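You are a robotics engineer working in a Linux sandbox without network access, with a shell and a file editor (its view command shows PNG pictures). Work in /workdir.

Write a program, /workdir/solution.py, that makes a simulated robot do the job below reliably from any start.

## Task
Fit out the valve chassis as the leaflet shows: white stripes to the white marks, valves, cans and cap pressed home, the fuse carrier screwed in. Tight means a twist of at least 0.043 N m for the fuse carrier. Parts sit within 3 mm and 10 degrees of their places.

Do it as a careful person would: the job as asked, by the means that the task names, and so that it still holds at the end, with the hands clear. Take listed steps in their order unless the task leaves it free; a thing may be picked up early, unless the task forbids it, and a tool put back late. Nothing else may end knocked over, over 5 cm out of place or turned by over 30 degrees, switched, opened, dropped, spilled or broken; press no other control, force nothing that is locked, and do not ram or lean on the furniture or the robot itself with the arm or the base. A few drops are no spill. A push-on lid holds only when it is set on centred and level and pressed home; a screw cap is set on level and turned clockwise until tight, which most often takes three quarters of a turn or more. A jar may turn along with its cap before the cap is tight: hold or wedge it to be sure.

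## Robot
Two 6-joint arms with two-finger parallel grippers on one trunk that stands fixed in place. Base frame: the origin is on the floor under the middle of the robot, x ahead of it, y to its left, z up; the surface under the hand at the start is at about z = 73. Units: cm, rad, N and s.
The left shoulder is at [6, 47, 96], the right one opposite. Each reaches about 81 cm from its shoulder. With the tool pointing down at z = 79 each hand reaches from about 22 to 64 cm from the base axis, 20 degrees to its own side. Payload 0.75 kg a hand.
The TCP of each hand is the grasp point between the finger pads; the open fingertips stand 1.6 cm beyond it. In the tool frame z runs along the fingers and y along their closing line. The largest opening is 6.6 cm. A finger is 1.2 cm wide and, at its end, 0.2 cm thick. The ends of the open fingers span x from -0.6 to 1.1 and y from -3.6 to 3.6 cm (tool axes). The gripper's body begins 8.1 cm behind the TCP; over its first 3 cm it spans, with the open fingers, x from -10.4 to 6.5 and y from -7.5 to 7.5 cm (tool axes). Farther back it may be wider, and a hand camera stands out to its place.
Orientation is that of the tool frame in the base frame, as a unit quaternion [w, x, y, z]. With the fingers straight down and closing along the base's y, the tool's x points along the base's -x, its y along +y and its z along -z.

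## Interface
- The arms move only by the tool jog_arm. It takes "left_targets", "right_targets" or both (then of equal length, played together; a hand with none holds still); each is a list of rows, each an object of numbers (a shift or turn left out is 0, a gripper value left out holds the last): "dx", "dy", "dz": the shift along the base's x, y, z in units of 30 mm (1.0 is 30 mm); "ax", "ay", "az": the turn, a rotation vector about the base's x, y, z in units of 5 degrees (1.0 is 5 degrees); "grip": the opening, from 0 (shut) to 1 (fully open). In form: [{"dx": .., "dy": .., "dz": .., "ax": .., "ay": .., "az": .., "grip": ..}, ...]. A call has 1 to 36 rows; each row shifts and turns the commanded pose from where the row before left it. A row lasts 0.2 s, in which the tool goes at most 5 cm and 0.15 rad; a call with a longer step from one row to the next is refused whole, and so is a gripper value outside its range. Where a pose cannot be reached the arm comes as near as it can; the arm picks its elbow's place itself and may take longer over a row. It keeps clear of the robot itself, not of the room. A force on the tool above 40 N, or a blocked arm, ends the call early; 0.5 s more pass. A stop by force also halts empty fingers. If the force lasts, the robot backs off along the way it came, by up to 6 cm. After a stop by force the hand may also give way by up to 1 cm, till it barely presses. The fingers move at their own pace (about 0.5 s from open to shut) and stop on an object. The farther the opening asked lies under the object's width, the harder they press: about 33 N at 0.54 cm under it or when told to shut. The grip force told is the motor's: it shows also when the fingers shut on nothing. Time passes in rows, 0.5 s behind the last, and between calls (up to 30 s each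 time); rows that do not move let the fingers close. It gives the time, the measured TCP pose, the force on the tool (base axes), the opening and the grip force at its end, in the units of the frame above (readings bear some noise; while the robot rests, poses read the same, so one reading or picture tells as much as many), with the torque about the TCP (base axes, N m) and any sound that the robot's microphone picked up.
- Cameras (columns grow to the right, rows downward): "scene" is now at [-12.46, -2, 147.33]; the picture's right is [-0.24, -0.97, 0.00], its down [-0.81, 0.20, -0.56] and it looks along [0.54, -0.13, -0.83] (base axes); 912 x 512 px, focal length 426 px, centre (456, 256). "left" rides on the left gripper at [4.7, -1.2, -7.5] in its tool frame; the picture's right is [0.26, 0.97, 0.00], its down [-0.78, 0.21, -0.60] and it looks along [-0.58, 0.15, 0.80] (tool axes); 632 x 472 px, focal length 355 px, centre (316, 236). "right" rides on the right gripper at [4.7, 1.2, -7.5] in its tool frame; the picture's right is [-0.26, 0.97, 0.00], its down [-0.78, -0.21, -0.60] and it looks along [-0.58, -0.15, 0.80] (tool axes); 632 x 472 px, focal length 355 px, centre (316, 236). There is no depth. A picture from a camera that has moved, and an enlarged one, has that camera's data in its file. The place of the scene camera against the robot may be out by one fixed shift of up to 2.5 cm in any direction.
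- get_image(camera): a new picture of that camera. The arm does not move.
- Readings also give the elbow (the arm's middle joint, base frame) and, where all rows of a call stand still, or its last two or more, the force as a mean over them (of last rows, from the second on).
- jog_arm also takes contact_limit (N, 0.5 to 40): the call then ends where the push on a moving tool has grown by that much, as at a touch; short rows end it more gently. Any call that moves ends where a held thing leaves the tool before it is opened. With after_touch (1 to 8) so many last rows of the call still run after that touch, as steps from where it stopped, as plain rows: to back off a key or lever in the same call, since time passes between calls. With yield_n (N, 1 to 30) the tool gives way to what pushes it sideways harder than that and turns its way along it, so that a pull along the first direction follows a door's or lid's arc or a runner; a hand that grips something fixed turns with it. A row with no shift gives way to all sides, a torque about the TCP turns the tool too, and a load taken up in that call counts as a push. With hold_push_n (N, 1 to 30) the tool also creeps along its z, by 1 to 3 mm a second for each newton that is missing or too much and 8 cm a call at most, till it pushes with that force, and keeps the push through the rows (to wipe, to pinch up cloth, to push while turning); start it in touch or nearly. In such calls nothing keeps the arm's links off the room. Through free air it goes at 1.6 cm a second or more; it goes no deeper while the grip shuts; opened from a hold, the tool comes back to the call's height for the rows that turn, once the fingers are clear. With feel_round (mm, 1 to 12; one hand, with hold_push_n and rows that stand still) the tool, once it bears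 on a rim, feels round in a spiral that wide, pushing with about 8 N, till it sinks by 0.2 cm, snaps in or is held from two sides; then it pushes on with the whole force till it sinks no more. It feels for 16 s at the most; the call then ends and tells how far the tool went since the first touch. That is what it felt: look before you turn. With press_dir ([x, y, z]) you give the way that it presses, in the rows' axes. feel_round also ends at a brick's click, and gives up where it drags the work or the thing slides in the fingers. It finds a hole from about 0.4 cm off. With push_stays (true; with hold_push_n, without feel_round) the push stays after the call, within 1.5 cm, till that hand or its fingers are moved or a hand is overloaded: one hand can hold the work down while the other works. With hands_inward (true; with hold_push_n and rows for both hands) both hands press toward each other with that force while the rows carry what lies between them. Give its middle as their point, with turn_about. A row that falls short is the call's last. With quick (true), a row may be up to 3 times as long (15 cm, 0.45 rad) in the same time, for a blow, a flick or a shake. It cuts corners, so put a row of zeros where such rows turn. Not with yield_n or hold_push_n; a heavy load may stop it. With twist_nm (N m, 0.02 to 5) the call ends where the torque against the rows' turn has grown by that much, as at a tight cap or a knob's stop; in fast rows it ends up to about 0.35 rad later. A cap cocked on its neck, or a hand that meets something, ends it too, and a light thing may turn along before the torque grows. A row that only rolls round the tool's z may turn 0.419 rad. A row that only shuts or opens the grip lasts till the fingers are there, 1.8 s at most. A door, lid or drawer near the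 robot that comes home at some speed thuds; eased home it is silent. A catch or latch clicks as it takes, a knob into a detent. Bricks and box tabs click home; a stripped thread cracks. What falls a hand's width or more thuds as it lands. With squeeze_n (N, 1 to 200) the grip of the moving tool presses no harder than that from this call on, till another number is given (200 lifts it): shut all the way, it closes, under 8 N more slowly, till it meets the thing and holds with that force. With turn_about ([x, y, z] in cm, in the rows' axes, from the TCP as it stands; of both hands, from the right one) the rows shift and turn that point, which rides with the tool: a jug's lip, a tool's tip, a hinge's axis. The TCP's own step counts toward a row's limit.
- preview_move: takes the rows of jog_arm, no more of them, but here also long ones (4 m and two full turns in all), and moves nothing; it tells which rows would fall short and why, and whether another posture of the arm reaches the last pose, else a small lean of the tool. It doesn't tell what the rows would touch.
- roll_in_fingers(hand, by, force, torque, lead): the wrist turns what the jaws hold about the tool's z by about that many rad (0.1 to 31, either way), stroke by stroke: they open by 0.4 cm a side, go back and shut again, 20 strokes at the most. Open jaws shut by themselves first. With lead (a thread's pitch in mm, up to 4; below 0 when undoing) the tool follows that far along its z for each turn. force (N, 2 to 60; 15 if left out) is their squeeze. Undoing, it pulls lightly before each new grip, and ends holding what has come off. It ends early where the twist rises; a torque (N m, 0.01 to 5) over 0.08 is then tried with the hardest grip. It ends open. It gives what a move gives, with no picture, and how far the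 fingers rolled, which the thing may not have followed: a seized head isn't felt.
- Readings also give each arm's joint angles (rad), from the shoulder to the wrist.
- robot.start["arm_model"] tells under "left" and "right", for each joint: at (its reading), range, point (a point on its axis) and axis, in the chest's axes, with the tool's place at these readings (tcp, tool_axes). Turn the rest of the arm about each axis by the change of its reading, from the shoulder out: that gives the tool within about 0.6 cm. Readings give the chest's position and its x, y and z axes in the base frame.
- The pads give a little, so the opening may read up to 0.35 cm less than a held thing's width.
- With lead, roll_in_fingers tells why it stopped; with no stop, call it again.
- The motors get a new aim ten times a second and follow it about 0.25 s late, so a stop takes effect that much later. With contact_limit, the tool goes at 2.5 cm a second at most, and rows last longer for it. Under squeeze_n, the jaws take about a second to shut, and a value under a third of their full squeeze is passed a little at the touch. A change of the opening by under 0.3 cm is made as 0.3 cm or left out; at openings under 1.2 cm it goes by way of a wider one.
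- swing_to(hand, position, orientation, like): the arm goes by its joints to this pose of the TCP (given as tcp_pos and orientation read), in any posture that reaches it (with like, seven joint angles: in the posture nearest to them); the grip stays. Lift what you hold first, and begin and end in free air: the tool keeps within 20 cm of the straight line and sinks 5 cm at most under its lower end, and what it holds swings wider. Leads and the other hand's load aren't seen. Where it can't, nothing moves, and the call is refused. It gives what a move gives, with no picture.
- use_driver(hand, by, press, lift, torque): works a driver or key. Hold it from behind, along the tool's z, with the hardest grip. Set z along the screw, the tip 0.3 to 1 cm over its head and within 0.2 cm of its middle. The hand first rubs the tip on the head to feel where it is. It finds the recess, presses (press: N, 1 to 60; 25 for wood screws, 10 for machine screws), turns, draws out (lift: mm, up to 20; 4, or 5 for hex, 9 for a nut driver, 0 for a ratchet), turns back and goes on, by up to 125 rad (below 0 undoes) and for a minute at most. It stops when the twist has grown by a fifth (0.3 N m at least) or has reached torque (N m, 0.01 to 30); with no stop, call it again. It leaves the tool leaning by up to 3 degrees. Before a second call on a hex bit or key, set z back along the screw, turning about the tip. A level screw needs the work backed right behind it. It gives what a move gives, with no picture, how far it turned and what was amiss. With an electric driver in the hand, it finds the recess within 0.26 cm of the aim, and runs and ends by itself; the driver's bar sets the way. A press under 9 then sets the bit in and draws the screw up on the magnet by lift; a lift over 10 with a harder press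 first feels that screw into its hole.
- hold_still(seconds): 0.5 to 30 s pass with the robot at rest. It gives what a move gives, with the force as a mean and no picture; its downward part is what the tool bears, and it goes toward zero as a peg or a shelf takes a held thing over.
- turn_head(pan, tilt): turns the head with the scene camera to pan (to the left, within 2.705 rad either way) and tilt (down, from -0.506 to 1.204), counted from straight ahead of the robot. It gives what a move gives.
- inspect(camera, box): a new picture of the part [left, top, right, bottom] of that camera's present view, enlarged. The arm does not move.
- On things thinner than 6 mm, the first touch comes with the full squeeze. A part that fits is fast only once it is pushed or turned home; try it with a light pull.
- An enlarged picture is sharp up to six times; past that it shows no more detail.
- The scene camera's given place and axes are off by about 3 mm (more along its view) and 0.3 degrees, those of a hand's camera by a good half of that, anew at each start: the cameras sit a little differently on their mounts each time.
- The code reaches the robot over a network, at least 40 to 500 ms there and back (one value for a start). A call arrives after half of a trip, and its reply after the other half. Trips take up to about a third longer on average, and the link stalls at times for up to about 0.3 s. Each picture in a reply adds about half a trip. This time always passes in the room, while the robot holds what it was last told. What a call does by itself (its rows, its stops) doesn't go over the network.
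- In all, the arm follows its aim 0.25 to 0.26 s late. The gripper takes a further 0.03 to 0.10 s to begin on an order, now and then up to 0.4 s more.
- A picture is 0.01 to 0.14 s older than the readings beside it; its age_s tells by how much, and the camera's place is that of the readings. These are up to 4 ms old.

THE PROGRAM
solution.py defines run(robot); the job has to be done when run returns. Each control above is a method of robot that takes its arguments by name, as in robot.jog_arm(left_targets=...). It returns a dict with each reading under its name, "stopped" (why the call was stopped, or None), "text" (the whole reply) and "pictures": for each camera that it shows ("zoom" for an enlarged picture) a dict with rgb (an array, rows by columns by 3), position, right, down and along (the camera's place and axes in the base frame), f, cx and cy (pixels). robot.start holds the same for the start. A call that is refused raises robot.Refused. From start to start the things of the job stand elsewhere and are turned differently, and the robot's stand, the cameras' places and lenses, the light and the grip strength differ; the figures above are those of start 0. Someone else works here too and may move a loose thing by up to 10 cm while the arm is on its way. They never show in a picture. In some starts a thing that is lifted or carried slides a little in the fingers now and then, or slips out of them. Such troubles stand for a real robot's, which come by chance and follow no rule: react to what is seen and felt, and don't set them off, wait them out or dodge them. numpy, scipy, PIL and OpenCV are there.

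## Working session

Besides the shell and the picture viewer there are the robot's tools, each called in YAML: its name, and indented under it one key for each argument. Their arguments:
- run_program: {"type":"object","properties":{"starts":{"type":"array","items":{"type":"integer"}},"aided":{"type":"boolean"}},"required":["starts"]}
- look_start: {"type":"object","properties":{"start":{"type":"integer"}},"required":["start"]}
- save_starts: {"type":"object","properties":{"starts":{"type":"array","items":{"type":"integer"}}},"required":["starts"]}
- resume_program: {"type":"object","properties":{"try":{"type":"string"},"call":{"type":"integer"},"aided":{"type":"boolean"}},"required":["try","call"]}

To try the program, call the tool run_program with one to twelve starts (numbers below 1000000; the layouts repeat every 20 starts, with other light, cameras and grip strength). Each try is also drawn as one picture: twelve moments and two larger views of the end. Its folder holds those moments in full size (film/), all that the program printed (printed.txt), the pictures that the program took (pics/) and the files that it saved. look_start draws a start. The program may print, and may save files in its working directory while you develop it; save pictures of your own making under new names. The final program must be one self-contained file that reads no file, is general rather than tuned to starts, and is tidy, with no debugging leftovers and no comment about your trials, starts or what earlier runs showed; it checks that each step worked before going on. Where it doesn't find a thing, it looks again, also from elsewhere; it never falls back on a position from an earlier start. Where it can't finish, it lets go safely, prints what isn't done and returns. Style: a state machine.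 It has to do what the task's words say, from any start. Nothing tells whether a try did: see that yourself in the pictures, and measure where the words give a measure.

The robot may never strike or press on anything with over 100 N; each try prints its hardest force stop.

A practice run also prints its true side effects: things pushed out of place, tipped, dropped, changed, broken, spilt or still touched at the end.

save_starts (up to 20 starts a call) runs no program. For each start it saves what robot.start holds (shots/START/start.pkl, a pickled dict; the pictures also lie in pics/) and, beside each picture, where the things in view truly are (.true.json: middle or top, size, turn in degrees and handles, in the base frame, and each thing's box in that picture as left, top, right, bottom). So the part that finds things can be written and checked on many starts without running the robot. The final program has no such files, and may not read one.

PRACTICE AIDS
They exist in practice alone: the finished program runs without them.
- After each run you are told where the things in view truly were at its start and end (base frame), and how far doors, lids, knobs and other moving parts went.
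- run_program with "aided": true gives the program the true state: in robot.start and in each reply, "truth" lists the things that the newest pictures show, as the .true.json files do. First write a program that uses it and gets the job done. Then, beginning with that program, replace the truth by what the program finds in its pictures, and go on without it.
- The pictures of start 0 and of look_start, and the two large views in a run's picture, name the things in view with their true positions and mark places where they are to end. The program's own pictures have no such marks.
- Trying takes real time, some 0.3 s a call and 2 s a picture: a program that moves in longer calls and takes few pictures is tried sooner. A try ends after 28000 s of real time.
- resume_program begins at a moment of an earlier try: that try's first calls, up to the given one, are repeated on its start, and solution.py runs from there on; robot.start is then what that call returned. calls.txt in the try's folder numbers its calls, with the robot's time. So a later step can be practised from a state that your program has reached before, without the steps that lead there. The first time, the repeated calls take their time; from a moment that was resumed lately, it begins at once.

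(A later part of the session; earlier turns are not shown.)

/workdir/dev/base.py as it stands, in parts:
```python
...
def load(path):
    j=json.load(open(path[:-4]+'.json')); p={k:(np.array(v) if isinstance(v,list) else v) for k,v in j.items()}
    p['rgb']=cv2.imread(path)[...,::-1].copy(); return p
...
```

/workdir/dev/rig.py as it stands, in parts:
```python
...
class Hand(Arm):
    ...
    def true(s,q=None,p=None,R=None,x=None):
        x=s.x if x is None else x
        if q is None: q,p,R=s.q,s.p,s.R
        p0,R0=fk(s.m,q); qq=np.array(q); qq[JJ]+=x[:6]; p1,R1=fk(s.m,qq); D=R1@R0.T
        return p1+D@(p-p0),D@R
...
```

View /workdir/view/a.png

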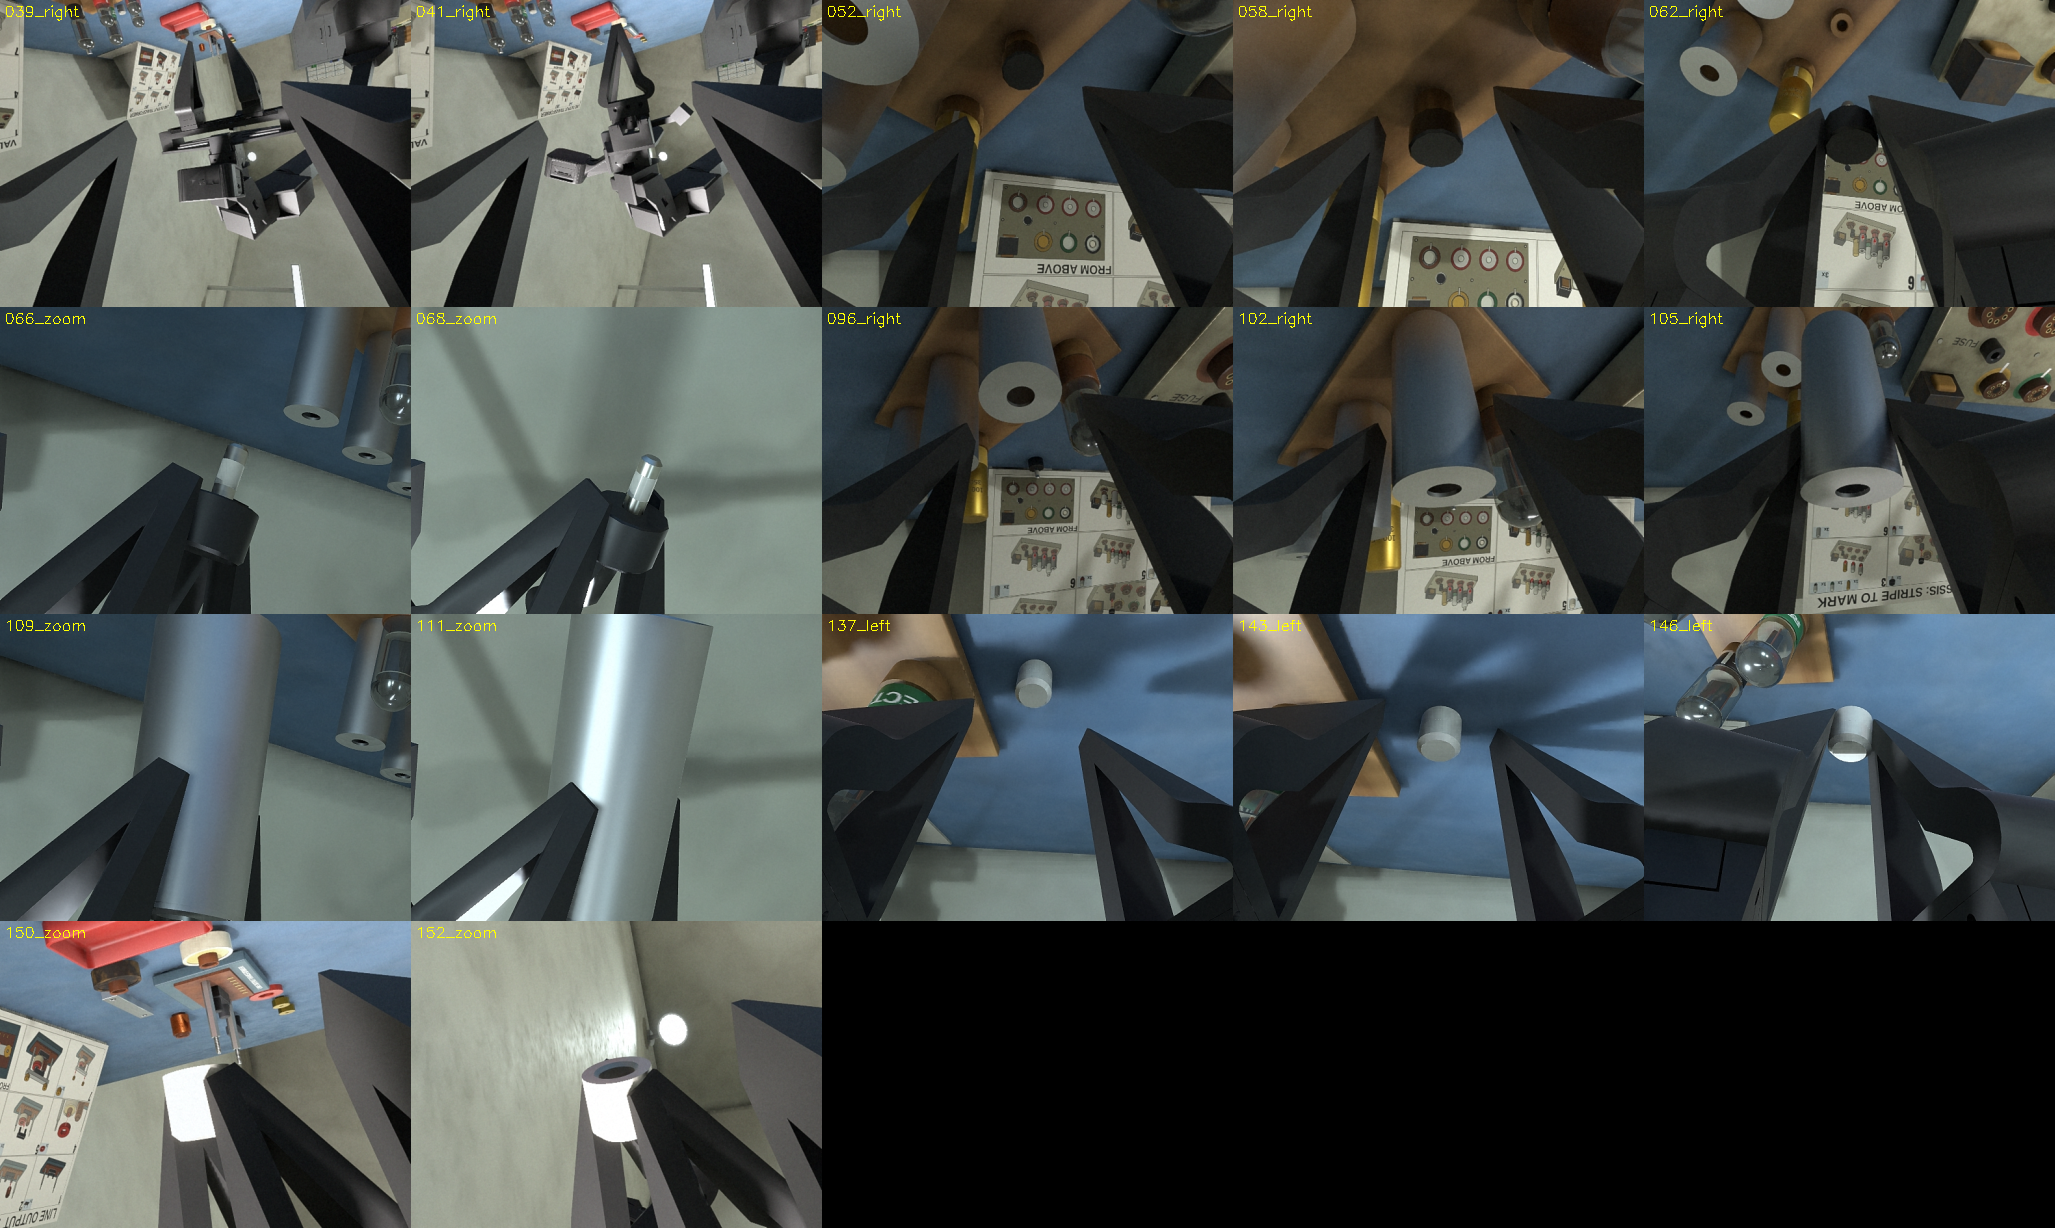

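```bash
cd /workdir; ls; ls dev runs; wc -l dev/*.py solution.py; cat dev/base.py
```

```text
dev
pics
runs
shots
solution.py
start0
view
dev:
V.pkl
V2.pkl
__pycache__
ba.py
base.py
em.py
em2.py
fr.py
fr2.py
fr3.py
ident.py
mont.py
montage.py
rig.py

runs:
002_start0
003_start0
004_start0
004_start1
004_start22
005_start0
006_start0
007_start0
008_start0
008_start1
009_start0
   21 dev/ba.py
   62 dev/base.py
   11 dev/em.py
   26 dev/em2.py
   10 dev/fr.py
   18 dev/fr2.py
    8 dev/fr3.py
   97 dev/ident.py
   16 dev/mont.py
   10 dev/montage.py
   71 dev/rig.py
   34 solution.py
  384 total
import numpy as np, cv2, pickle, math
from scipy.spatial.transform import Rotation as Rot
def rv(v): return Rot.from_rotvec(v).as_matrix()
def logR(R): return Rot.from_matrix(R).as_rotvec()
def q2R(q): return Rot.from_quat([q[1],q[2],q[3],q[0]]).as_matrix()
def R2q(R):
    q=Rot.from_matrix(R).as_quat(); return [q[3],q[0],q[1],q[2]]
def Rz(d): return rv([0,0,math.radians(d)])
def tool(az,tilt):
    R0=np.diag([-1.,1,-1])
    return Rz(az)@rv([0,-math.radians(tilt),0])@R0
def fk(m,q,chest=np.array([0,0,96.])):
    R=np.eye(3); t=np.zeros(3)
    for i in range(7):
        a=np.array(m['axis'][i]); 
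        if not a.any(): continue
        a=a/np.linalg.norm(a); p=np.array(m['point'][i])
        Ri=rv(a*(q[i]-m['at'][i]))
        t=t+R@(p-Ri@p); R=R@Ri
    return R@np.array(m['tcp'])+t+chest, R@np.array(m['tool_axes']).T
class Arm:
    def __init__(s,robot,side,r=None):
        s.robot=robot; s.side=side; s.upd(r or robot.start); s.cp=s.p.copy(); s.cR=s.R.copy()
    def upd(s,r):
        s.r=r; s.p=np.array(r[s.side+'_tcp_pos']); s.R=q2R(r[s.side+'_orientation']); s.f=np.array(r[s.side+'_force']); s.q=np.array(r[s.side+'_joint angles'])
        s.open=r[s.side+'_opening']
    def rows(s,d,w,step=3.0,astep=0.1,n=None):
        n=n or max(1,math.ceil(np.linalg.norm(d)/step),math.ceil(np.linalg.norm(w)/astep))
        d=np.array(d)/n/3; w=np.degrees(w)/n/5
        return [dict(dx=d[0],dy=d[1],dz=d[2],ax=w[0],ay=w[1],az=w[2]) for _ in range(n)]
    def jog(s,rows,**k):
        rows=[{a:float(b) for a,b in r.items()} for r in rows]
        r=s.robot.jog_arm(**{s.side+'_targets':rows},**k); s.upd(r); return r
    def go(s,p,R=None,grip=None,step=3.0,astep=0.1,**k):
        R=s.R if R is None else R
        rows=s.rows(np.array(p)-s.p,logR(R@s.R.T),step,astep)
        if grip is not None: rows[0]['grip']=grip
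        return s.jog(rows,**k)
def rd(x,n=2): return np.round(np.array(x,float),n).tolist()
import json
def load(path):
    j=json.load(open(path[:-4]+'.json')); p={k:(np.array(v) if isinstance(v,list) else v) for k,v in j.items()}
    p['rgb']=cv2.imread(path)[...,::-1].copy(); return p
def ray(p,u,v): return p['along']+p['right']*(u-p['cx'])/p['f']+p['down']*(v-p['cy'])/p['f']
def atz(p,u,v,z):
    d=ray(p,u,v); return p['position']+d*(z-p['position'][2])/d[2]
def proj(p,X):
    d=np.asarray(X,float)-p['position']; z=d@p['along']
    return np.stack([d@p['right']/z*p['f']+p['cx'],d@p['down']/z*p['f']+p['cy']],-1)
JJ=[0,1,3,4,5,6]
def jac(m,q):
    p,R=fk(m,q); Jm=np.zeros((6,6))
    for k,j in enumerate(JJ):
        qq=np.array(q,float); qq[j]+=1e-5; a,B=fk(m,qq); Jm[:,k]=np.r_[a-p,logR(B@R.T)]/1e-5
    return Jm
def ik(m,q,p,R):
    q=np.array(q,float)
    for i in range(30):
        a,B=fk(m,q); e=np.r_[p-a,logR(R@B.T)]
        if abs(e).max()<1e-5: break
        d=np.linalg.solve(jac(m,q),e); q[JJ]+=d*min(1,.3/abs(d).max())
    return q
```

```bash
cd /workdir; cat dev/rig.py; cat dev/ident.py; cat solution.py
```

```text
import sys; sys.path.insert(0,'/workdir/dev')
from ident import *
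PC=dict(P0,xf=-4.007,xb=4.258,y1=9.867,y2=3.615,y3=-2.634,y4=-9.285,rr=2.148,rs=1.516,hs=1.439,rh=.454,fx=-.18,fy=-6.665,fr=.9,fh=1.76,fi=.41,m0=-2.82,mw=.178,hx1=7.75)
CH=np.array([52.3,-3,76.])
LOG=open('log.txt','a') if 'runs' in __import__('os').getcwd() else sys.stdout
def say(*a): print(*a,file=LOG,flush=True)
class Hand(Arm):
    def __init__(s,robot,side,st=None):
        st=st or robot.start
        s.m=st['arm_model'][side]; s.x=np.zeros(12); s.sg=-1 if side=='left' else 1; s.V=[]
        Arm.__init__(s,robot,side)
    def true(s,q=None,p=None,R=None,x=None):
        x=s.x if x is None else x
        if q is None: q,p,R=s.q,s.p,s.R
        p0,R0=fk(s.m,q); qq=np.array(q); qq[JJ]+=x[:6]; p1,R1=fk(s.m,qq); D=R1@R0.T
        return p1+D@(p-p0),D@R
    def read_for(s,p,R):
        q=ik(s.m,s.q,p,R); q[JJ]-=s.x[:6]; return fk(s.m,q)
    def cmd(s,p,R,step=3,astep=.1,still=2,grip=None,**k):
        rows=s.rows(np.array(p,float)-s.cp,logR(R@s.cR.T),step,astep); s.cp=np.array(p,float); s.cR=R
        if grip is not None: rows[0]['grip']=grip
        r=s.jog(rows+[{}]*still,**k)
        if r['stopped']: say('STOP',r['stopped'])
        return r
    def to(s,p,R,fine=0,**k):
        pr,Rr=s.read_for(np.array(p,float),R); r=s.cmd(pr,Rr,**k)
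        for i in range(fine):
            e=pr-s.p; w=logR(Rr@s.R.T)
            if np.linalg.norm(e[:2])<.04 and abs(e[2])<.15: break
            r=s.cmd(s.cp+e*.8,rv(w*.5)@s.cR)
        a,B=s.true(); say(s.side,'to',rd(p),'err',rd(a-p),rd(np.degrees(logR(B@R.T))),'f',rd(s.f,1),'open',s.open)
        return r
    def campose(s,pic,q,p,R,x=None):
        x=s.x if x is None else x
        a,B=s.true(q,p,R,x); return B@rv(x[9:12])@R.T@camR(pic), a+B@(R.T@(pic['position']-p)+x[6:9])
    def aim(s,target,az,tilt,dist):
        R=tool(az,tilt); cam=np.array(target,float)-R@np.array([-0.37,0,0.93])*dist
        return cam-R@np.array([4.7,0,-7.5]),R
    def calibrate(s):
        for az,tilt,dist in [(20,15,26),(65,25,26),(-15,25,26),(45,30,30)]:
            p,R=s.aim(CH+[0,-2*s.sg,0],az*s.sg,tilt,dist); p[2]=max(p[2],89); s.to(p,R)
            pic=s.robot.get_image(camera=s.side)['pictures'][s.side]; m=finger_mask(pic,s.side)
            R,t=s.campose(pic,s.q,s.p,s.R)
            R,t=coarse(pic,R,t-CH,*model(PC),m,PC); R,t,c,res=refine(pic,R,t,PC,m,(12,8,8,6,4,3,2,2)); s.V.append((pic,s.q,s.p,s.R,R,t+CH))
            def f(x):
                out=[]
                for pic,q,p,R,Rm,tm in s.V:
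                    Rc,pc=s.campose(pic,q,p,R,x); E=Rm@Rc.T; out+=list(tm+E@(CH-pc)-CH)+list(np.degrees(logR(E))*.4)
                return np.r_[np.array(out)/.04,x/np.r_[[.04]*6,[.12]*3,[.003]*3]]
            o=least_squares(f,s.x); s.x=o.x; say('cal',res,rd(o.fun[:-12].std()*.04),rd(np.degrees(s.x[:6])),rd(s.x[6:9]))
    def zoom(s,X,half):
        pic=s.robot.start['pictures'][s.side] if 'pictures' in s.robot.start and s.side in s.robot.start['pictures'] else None
        a,B=s.true(); sg=s.sg
        Rm=np.array([[-.257*sg,.966,0],[-.776,-.206*sg,-.596],[-.576,-.153*sg,.803]]).T
        d=(B@Rm).T@(np.array(X)-a-B@[4.7,1.2*sg,-7.5]); u,v=d[:2]/d[2]*354.7+[316,236]; h=half/d[2]*354.7
        return s.robot.inspect(camera=s.side,box=[int(max(0,u-h*1.33)),int(max(0,v-h)),int(min(632,u+h*1.33)),int(min(472,v+h))])
def things(r): return [(t['name'],t['centre'],t['yaw'],t['tilt'],t['foot_top_z']) for t in r['truth']] if isinstance(r.get('truth'),list) else r.get('truth')
KP=np.array([100,330,200,12,140,12.])
def state(a):
    r=a.r; q=ik(a.m,a.q,a.p,a.R); qc=ik(a.m,q,a.cp,a.cR); Jm=jac(a.m,q)
    F=np.r_[np.array(r.get(a.side+'_mean force',r[a.side+'_force']))/100,r[a.side+'_torque']]
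    return q,qc,Jm,F
def show(a,tag=''):
    q,qc,Jm,F=state(a); f=lambda x,k='%5.0f':' '.join(k%v for v in x)
    say(tag,f((qc-q)[JJ]*1000,'%4.0f'),'|',f(-Jm.T@F,'%5.2f'),'|',f(F[:3]*100,'%5.1f'),'|',f(F[3:],'%5.2f'),'|',f(a.true()[0],'%.2f'),a.r['time_s'],a.r['stopped'] or '')
def swing(a,p,R):
    p,R=a.read_for(np.array(p,float),R)
    r=a.robot.swing_to(hand=a.side,position=[float(x) for x in p],orientation=[float(x) for x in R2q(R)]); a.upd(r); a.cp,a.cR=p,R; return r
def push(a,Fz,gain=1):
    q,qc,Jm,F=state(a); qc[JJ]+=gain*(-Jm.T@(np.array([0,0,Fz/100,0,0,0])-F))/KP
    return a.cmd(*fk(a.m,qc),step=.6,astep=.02,still=3)
import sys; sys.path.insert(0,'/workdir/dev')
from base import *
from scipy.optimize import least_squares
from scipy import ndimage
def camR(p): return np.stack([p['right'],p['down'],p['along']],1)
def prj(p,R,t,X):
    d=(X-t)@R; return d[:,:2]/d[:,2:]*p['f']+[p['cx'],p['cy']]
def circ(c,r,n,a0=0,a1=2*np.pi):
    a=a0+(np.arange(n)+.5)/n*(a1-a0); u=np.stack([np.cos(a),np.sin(a),0*a],1)
    return np.array(c)+r*u, np.stack([-u[:,1],u[:,0],0*a],1)
def line(a,b,n):
    a=np.array(a,float); b=np.array(b,float); s=((np.arange(n)+.5)/n)[:,None]
    return a+(b-a)*s, np.tile((b-a)/np.linalg.norm(b-a),(n,1))
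P0=dict(xf=-3.9,xb=4.4,y1=9.9,y2=3.66,y3=-2.56,y4=-9.24,rr=2.15,rs=1.5,hs=1.4,rh=.42,rp=.88,rph=.13,fx=-.3,fy=-6.6,fr=.85,fh=2.0,fi=.42,m0=-2.9,mw=.15,hx0=-7.8,hx1=7.8,hy0=-13,hy1=13)
def socks(P): return [(P['xf'],P['y1']),(P['xf'],P['y2']),(P['xf'],P['y3']),(P['xf'],P['y4']),(P['xb'],P['y1']),(P['xb'],P['y2']),(P['xb'],P['y3'])]
def model(P,pins=True):
    C=[]
    for x,y in socks(P):
        C+= [circ([x,y,0],P['rr'],40),circ([x,y,P['hs']],P['rs'],30),circ([x,y,P['hs']],P['rh'],12),circ([x,y,0],P['rs'],30)]
        for s in (-1,1): C.append(line([x+P['m0']+.1,y+s*P['mw'],0],[x-1.8,y+s*P['mw'],0],5))
        C.append(line([x+P['m0'],y-.05,0],[x+P['m0'],y+.05,0],2))
    C+=[circ([P['fx'],P['fy'],P['fh']],P['fr'],20),circ([P['fx'],P['fy'],P['fh']],P['fi'],12),circ([P['fx'],P['fy'],0],P['fr'],20)]
    C+=[line([P['hx0'],-12,0],[P['hx0'],12,0],40),line([P['hx1'],-7,0],[P['hx1'],12,0],40),line([-7,P['hy0'],0],[3,P['hy0'],0],20),line([-7,P['hy1'],0],[7,P['hy1'],0],30)]
    return np.vstack([c[0] for c in C]),np.vstack([c[1] for c in C])
def hidden(X,t,cyl):
    h=np.zeros(len(X),bool); d=t-X
    for x,y,r,z0,z1 in cyl:
        o=X[:,:2]-[x,y]; s0=np.maximum((z0-X[:,2])/d[:,2],0); s1=(z1-.02-X[:,2])/d[:,2]
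        s=np.clip(-(o*d[:,:2]).sum(1)/(d[:,:2]**2).sum(1),s0,np.maximum(s0,s1))
        h|=(s1>s0)&(np.linalg.norm(o+d[:,:2]*s[:,None],axis=1)<r-.02)
    return h
def prep(p,s=0.8):
    return cv2.GaussianBlur(np.sqrt(p['rgb'].astype(np.float32)+4)*16,(0,0),s)
def search(I,uv,n,rad):
    s=np.arange(-rad-1,rad+1.01,.5,dtype=np.float32)
    g=(uv[:,None,:]+n[:,None,:]*s[None,:,None]-OFF).astype(np.float32)
    pr=cv2.remap(I,g[...,0],g[...,1],cv2.INTER_LINEAR,borderMode=cv2.BORDER_REPLICATE)
    G=np.linalg.norm(pr[:,2:]-pr[:,:-2],axis=2); s=s[1:-1]
    pk=(G[:,1:-1]>=G[:,2:])&(G[:,1:-1]>=G[:,:-2])
    sc=np.minimum(G[:,1:-1],25)*pk*np.exp(-.5*(s[1:-1]/(rad*.6))**2)
    k=sc.argmax(1)+1; i=np.arange(len(k)); a,b,c=G[i,k-1],G[i,k],G[i,k+1]
    return s[k]+.25*(a-c)/np.minimum(a-2*b+c,-1e-6), b*(sc.max(1)>0)
OFF=0.5
def normals(p,R,t,X,T):
    uv=prj(p,R,t,X); d=prj(p,R,t,X+.01*T)-uv; d/=np.linalg.norm(d,axis=1,keepdims=True)+1e-12
    return uv,np.stack([-d[:,1],d[:,0]],1)
def finger_mask(p,side):
    m=np.zeros(p['rgb'].shape[:2],np.uint8)
    if side=='left': polys=[[(0,120),(207,118),(206,165),(30,472),(0,472)],[(433,176),(632,280),(632,472),(485,472),(415,210)]]
    elif side=='right': polys=[[(632-x,y) for x,y in q] for q in [[(0,120),(207,118),(206,165),(30,472),(0,472)],[(433,176),(632,280),(632,472),(485,472),(415,210)]]]
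    else: polys=[]
    for q in polys: cv2.fillPoly(m,[np.array(q)],1)
    return cv2.dilate(m,np.ones((13,13)))>0
def visible(p,uv,mask):
    h,w=mask.shape; ok=(uv[:,0]>3)&(uv[:,0]<w-4)&(uv[:,1]>3)&(uv[:,1]<h-4)
    ok[ok]&=~mask[uv[ok,1].astype(int),uv[ok,0].astype(int)]
    return ok
def cyls(P): return [(x,y,P['rs'],0,P['hs']) for x,y in socks(P)]+[(P['fx'],P['fy'],P['fr'],0,P['fh']),(5.2,-10.4,3.0,0,4.4)]
def coarse(p,R,t,X,T,mask,P,rng=60):
    I=prep(p,1.5); gx=cv2.Sobel(I,-1,1,0)/8; gy=cv2.Sobel(I,-1,0,1)/8
    ch=[]
    for k in range(8):
        a=k*np.pi/8; g=np.linalg.norm(gx*np.cos(a)+gy*np.sin(a),axis=2); o=np.linalg.norm(-gx*np.sin(a)+gy*np.cos(a),axis=2)
        e=np.clip(g-o,0,6)*~mask; ch.append(np.pad(cv2.GaussianBlur(e.astype(np.float32),(0,0),1.5),rng+2))
    best=(-1,)
    v=~hidden(X,t,cyls(P))
    for sc in (-.04,-.02,0,.02,.04):
      for roll in np.radians(np.arange(-6,6.1,1.5)):
        R1=R@rv([0,0,roll]); t1=t+R[:,2]*sc*25; uv,n=normals(p,R1,t1,X[v],T[v]); ok=visible(p,uv,np.zeros_like(mask)); uv=uv[ok].astype(int); k=np.round(np.arctan2(n[ok,1],n[ok,0])/(np.pi/8)).astype(int)%8
        S=sum(ch[kk][vv+2:vv+3+2*rng:2,uu+2:uu+3+2*rng:2] for (uu,vv),kk in zip(uv,k))
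        j=np.unravel_index(S.argmax(),S.shape)
        if S[j]>best[0]: best=(S[j],R1@rv([(j[0]*2-rng)/p['f'],-(j[1]*2-rng)/p['f'],0]),t1)
    return best[1],best[2]
def refine(p,R,t,P,mask,rads=(8,6,4,3,2,2)):
    X,T=model(P); I=prep(p)
    for rad in rads:
        uv,n=normals(p,R,t,X,T); ok=visible(p,uv,mask)&~hidden(X,t,cyls(P))
        off,st=search(I,uv,n,rad); ok&=st>4; tgt=(uv*n).sum(1)+off
        f=lambda x:((prj(p,R@rv(x[:3]),t+x[3:],X[ok])*n[ok]).sum(1)-tgt[ok])
        s=least_squares(f,np.zeros(6),loss='cauchy',f_scale=rad/4,x_scale=[.03]*3+[1]*3); R=R@rv(s.x[:3]); t=t+s.x[3:]
    return R,t,(ok,n,tgt),np.median(abs(s.fun))
def draw(p,R,t,P,up=1):
    X,T=model(P); uv=prj(p,R,t,X)[~hidden(X,t,cyls(P))]; im=cv2.resize(p['rgb'][...,::-1],None,fx=up,fy=up)
    for u in uv: cv2.circle(im,(int((u[0]*up-.5)*8),int((u[1]*up-.5)*8)),6,(0,255,0),-1,cv2.LINE_AA,3)
    return im
if __name__=='__main__':
    from mont import mont
    C=np.array([52.3,-3,76.]); V=[]; P=dict(P0)
    for run in ['004_start0','004_start1','004_start22']:
        st,log=pickle.load(open(f'runs/{run}/log.pkl','rb'))
        for e in log:
            if e[0]!='pic': continue
            p=e[5]; m=finger_mask(p,e[1]); R,t=coarse(p,camR(p),p['position']-C,*model(P),m,P); R,t,c,res=refine(p,R,t,P,m)
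            V.append(dict(run=run,side=e[1],p=p,R=R,t=t,c=c,m=m,r=e[4],res=res,st=st))
            print(run,e[1],rd(res),c[0].sum(),rd(t+C-p['position']),rd(np.degrees(logR(R@camR(p).T))),flush=True)
    pickle.dump(V,open('dev/V.pkl','wb'))
    mont('view/a.png',[draw(v['p'],v['R'],v['t'],P) for v in V[:24:4]],3)
import sys, os; sys.path.insert(0,'/workdir/dev')
from rig import *
def run(robot):
    st,lx,rx,*_=pickle.load(open('/workdir/runs/006_start0/log.pkl','rb'))
    L=Hand(robot,'left'); L.x=lx; R=Hand(robot,'right'); R.x=rx
    r=swing(R,[30,-35,100],tool(0,0)); say(r['text']); show(R,'swing')
    swing(L,[32,20,100],tool(0,0)); show(L,'swing'); swing(L,[32,20,100],tool(0,0)); show(L,'swing')
    T=tool(-55,30); P=np.array([36,-6,75.])
    L.to(P+[0,0,10],T,grip=0); show(L); L.to(P+[0,0,0],T); show(L); L.to(P+[0,0,-.9],T); show(L)
    for f in (5,5,10,15,15,25,25,25,10,10,3): push(L,f); show(L,'push %2d'%f)
    swing(L,P+[0,0,10],T); show(L,'swing')
    for kw in ({},{'yield_n':2}):
        L.to(P+[0,0,0],T); show(L)
        r=L.jog([{}]*10,hold_push_n=12,press_dir=[0,0,-1],**kw); show(L,'hold'); say([l for l in r['text'].split('\n') if not l.startswith(('left_','right_','chest','head'))])
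        L.jog([{}]*3); show(L,'after')
        L.jog([{'dz':1}]*2); swing(L,P+[0,0,10],T); show(L,'swing')
    # gripper from two sides
    L.to([36,0,95],tool(-90,0),grip=.55); X=np.array([36,0,99.])
    R.to(*R.aim(X,80,68,26)); p=robot.get_image(camera='right')['pictures']['right']; G=[(p,R.campose(p,R.q,R.p,R.R),L.true(),L.open)]
    L.to([36,0,95],tool(-10,0)); p=robot.get_image(camera='right')['pictures']['right']; G+=[(p,R.campose(p,R.q,R.p,R.R),L.true(),L.open)]
    pickle.dump(G,open('grip.pkl','wb')); S=[]
    L.to([32,20,100],tool(0,0),grip=1)
    for a,b,P,az,tilt in [(R,L,[57.3,-25.7,76.9],25,12),(R,L,[48.4,-27.1,79.6],25,25),(L,R,[61.3,30.1,74.9],-20,20)]:
        swing(a,[36,-25*a.sg,98],tool(0,0))
        P=np.array(P); T=tool(az,tilt)
        a.to(P+[0,0,12],T,grip=.75); a.to(P+[0,0,4],T,fine=3); robot.get_image(camera=a.side); a.to(P,T,fine=3,step=1); robot.get_image(camera=a.side)
        a.jog([{'grip':0},{},{}]); say('open',a.open); a.to(P+[0,0,15],T,step=1); robot.get_image(camera=a.side)
        X=np.array([38,-3*a.sg,96.]); a.to(X,tool(50*a.sg,20))
        for az,tl in ((80,55),(80,85)):
            b.to(*b.aim(X-[0,0,2],az*b.sg,tl,20)); r=b.zoom(a.true()[0]-[0,0,2],4); p=r['pictures']['zoom']; S.append((p,b.campose(p,b.q,b.p,b.R),a.true()))
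        swing(b,[32,-25*b.sg,100],tool(0,0))
        a.to(P+[0,0,15],T); a.to(P+[0,0,8],T,fine=3); a.to(P+[0,0,3],T,fine=3); a.to(P+[0,0,.2],T,fine=1,step=.5); a.jog([{'grip':.75},{},{}]); a.to(P+[0,0,15],T,step=1)
        swing(a,[32,-25*a.sg,100],tool(0,0))
    pickle.dump(S,open('parts.pkl','wb'))
```

View /workdir/start0/pics/000_scene.png

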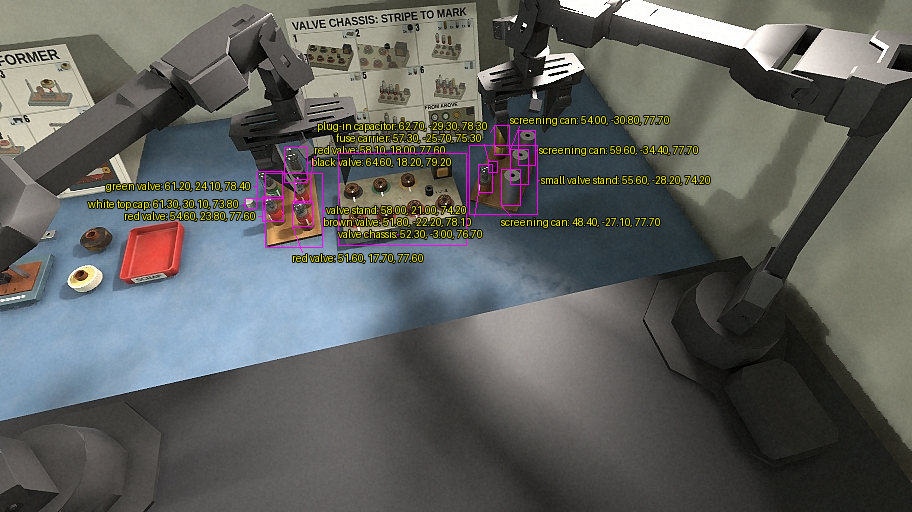

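```bash
cd /workdir; cat dev/mont.py; ls runs/009_start0 runs/009_start0/pics | head -80; python3 -c "
import json
for t in json.load(open('shots/0/pics/000_scene.true.json')) if False else []: print(t)
"; ls shots/0 shots/0/pics; cat shots/0/pics/*scene*.true.json | head -c 6000
```

```text
import sys, cv2, numpy as np
def mont(out, files, cols, scale=1.0, label=True):
    ims=[]
    for f in files:
        im=cv2.imread(f) if isinstance(f,str) else f
        if scale!=1: im=cv2.resize(im,None,fx=scale,fy=scale,interpolation=cv2.INTER_AREA if scale<1 else cv2.INTER_CUBIC)
        if label and isinstance(f,str): cv2.putText(im,f.split('/')[-1][:-4],(4,16),0,0.5,(0,255,255),1)
        ims.append(im)
    h=max(i.shape[0] for i in ims); w=max(i.shape[1] for i in ims)
    rows=(len(ims)+cols-1)//cols
    M=np.zeros((rows*h,cols*w,3),np.uint8)
    for k,i in enumerate(ims):
        M[k//cols*h:k//cols*h+i.shape[0],k%cols*w:k%cols*w+i.shape[1]]=i
    cv2.imwrite(out,M)
if __name__=='__main__':
    mont(sys.argv[1],sys.argv[4:],int(sys.argv[2]),float(sys.argv[3]))
runs/009_start0:
calls.txt
film
film.png
grip.pkl
log.txt
parts.pkl
pics
printed.txt
solution.py

runs/009_start0/pics:
000_left.json
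000_left.png
000_right.json
000_right.png
000_scene.json
000_scene.png
039_right.json
039_right.png
041_right.json
041_right.png
052_right.json
052_right.png
058_right.json
058_right.png
062_right.json
062_right.png
066_zoom.json
066_zoom.png
068_zoom.json
068_zoom.png
096_right.json
096_right.png
102_right.json
102_right.png
105_right.json
105_right.png
109_zoom.json
109_zoom.png
111_zoom.json
111_zoom.png
137_left.json
137_left.png
143_left.json
143_left.png
146_left.json
146_left.png
150_zoom.json
150_zoom.png
152_zoom.json
152_zoom.png
shots/0:
pics
start.pkl

shots/0/pics:
000_left.json
000_left.png
000_left.true.json
000_right.json
000_right.png
000_right.true.json
000_scene.json
000_scene.png
000_scene.true.json
{"time_s": 0.0, "things": [{"name": "fuse carrier", "centre": [57.3, -25.7, 75.3], "size": [2.2, 2.2, 2.9], "yaw": 57.0, "tilt": 0, "foot_top_z": [73.9, 76.8], "box": [488, 161, 497, 172]}, {"name": "black valve", "centre": [64.6, 18.2, 79.2], "size": [3.2, 3.2, 10.5], "yaw": -103.0, "tilt": 0, "foot_top_z": [74.0, 84.5], "box": [284, 147, 307, 182]}, {"name": "green valve", "centre": [61.2, 24.1, 78.4], "size": [3.0, 3.0, 8.7], "yaw": -43.0, "tilt": 0, "foot_top_z": [74.0, 82.7], "box": [257, 171, 282, 198]}, {"name": "plug-in capacitor", "centre": [62.7, -29.3, 78.3], "size": [2.9, 2.9, 8.6], "yaw": -88.0, "tilt": 0, "foot_top_z": [74.0, 82.6], "box": [494, 125, 509, 154]}, {"name": "white top cap", "centre": [61.3, 30.1, 73.8], "size": [1.8, 1.8, 1.7], "yaw": 121.0, "tilt": 0, "foot_top_z": [73.0, 74.7], "box": [245, 198, 256, 208]}, {"name": "red valve", "centre": [51.6, 17.7, 77.6], "size": [2.9, 2.9, 7.1], "yaw": -63.0, "tilt": 0, "foot_top_z": [74.0, 81.1], "box": [292, 201, 312, 226]}, {"name": "red valve", "centre": [54.6, 23.8, 77.6], "size": [2.9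, 2.9, 7.1], "yaw": -128.0, "tilt": 0, "foot_top_z": [74.0, 81.1], "box": [262, 196, 283, 221]}, {"name": "red valve", "centre": [58.1, 18.0, 77.6], "size": [2.9, 2.9, 7.1], "yaw": -78.0, "tilt": 0, "foot_top_z": [74.0, 81.1], "box": [294, 179, 310, 203]}, {"name": "screening can", "centre": [48.4, -27.1, 77.7], "size": [3.4, 3.4, 7.8], "yaw": 57.0, "tilt": 0, "foot_top_z": [73.8, 81.5], "box": [501, 169, 520, 205]}, {"name": "screening can", "centre": [54.0, -30.8, 77.7], "size": [3.4, 3.4, 7.8], "yaw": 57.0, "tilt": 0, "foot_top_z": [73.8, 81.5], "box": [510, 149, 528, 184]}, {"name": "screening can", "centre": [59.6, -34.4, 77.7], "size": [3.4, 3.4, 7.8], "yaw": 57.0, "tilt": 0, "foot_top_z": [73.8, 81.5], "box": [518, 130, 535, 165]}, {"name": "brown valve", "centre": [51.8, -22.2, 78.1], "size": [2.9, 2.9, 8.1], "yaw": -153.0, "tilt": 0, "foot_top_z": [74.0, 82.1], "box": [478, 164, 492, 192]}, {"name": "small valve stand", "centre": [55.6, -28.2, 74.2], "size": [11.4, 19.0, 2.4], "yaw": -123.0, "tilt": 0, "foot_top_z": [73.0, 75.4], "box": [469, 145, 537, 214]}, {"name": "valve chassis", "centre": [52.3, -3.0, 76.7], "size": [26.0, 15.6, 7.4], "yaw": -90.0, "tilt": 0, "foot_top_z": [73.0, 80.4], "box": [338, 153, 466, 245]}, {"name": "valve stand", "centre": [58.0, 21.0, 74.2], "size": [11.4, 19.0, 2.4], "yaw": -88.0, "tilt": 0, "foot_top_z": [73.0, 75.4], "box": [265, 173, 322, 247]}]}
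```

```bash
cd /workdir; P=runs/009_start0/pics; python3 dev/mont.py view/a.png 3 1 $P/039_right.png $P/041_right.png $P/052_right.png $P/058_right.png $P/096_right.png $P/105_right.png;  python3 dev/mont.py view/b.png 3 0.7 $P/066_zoom.png $P/109_zoom.png $P/150_zoom.png $P/068_zoom.png $P/111_zoom.png $P/152_zoom.png; ls runs/006_start0/pics runs/002_start0/pics runs/003_start0/pics | grep png
```

```text
000_left.png
000_right.png
000_scene.png
002_scene.png
003_zoom.png
004_zoom.png
005_zoom.png
006_zoom.png
007_zoom.png
008_zoom.png
009_zoom.png
010_zoom.png
011_zoom.png
012_zoom.png
013_zoom.png
014_zoom.png
015_zoom.png
000_left.png
000_right.png
000_scene.png
004_left.png
008_left.png
011_left.png
015_left.png
018_left.png
022_left.png
025_left.png
068_zoom.png
000_left.png
000_right.png
000_scene.png
005_right.png
007_right.png
010_right.png
012_right.png
016_left.png
019_left.png
021_left.png
024_left.png
026_left.png
032_left.png
037_left.png
039_left.png
042_left.png
045_left.png
048_right.png
049_zoom.png
051_right.png
052_zoom.png
054_right.png
055_zoom.png
```

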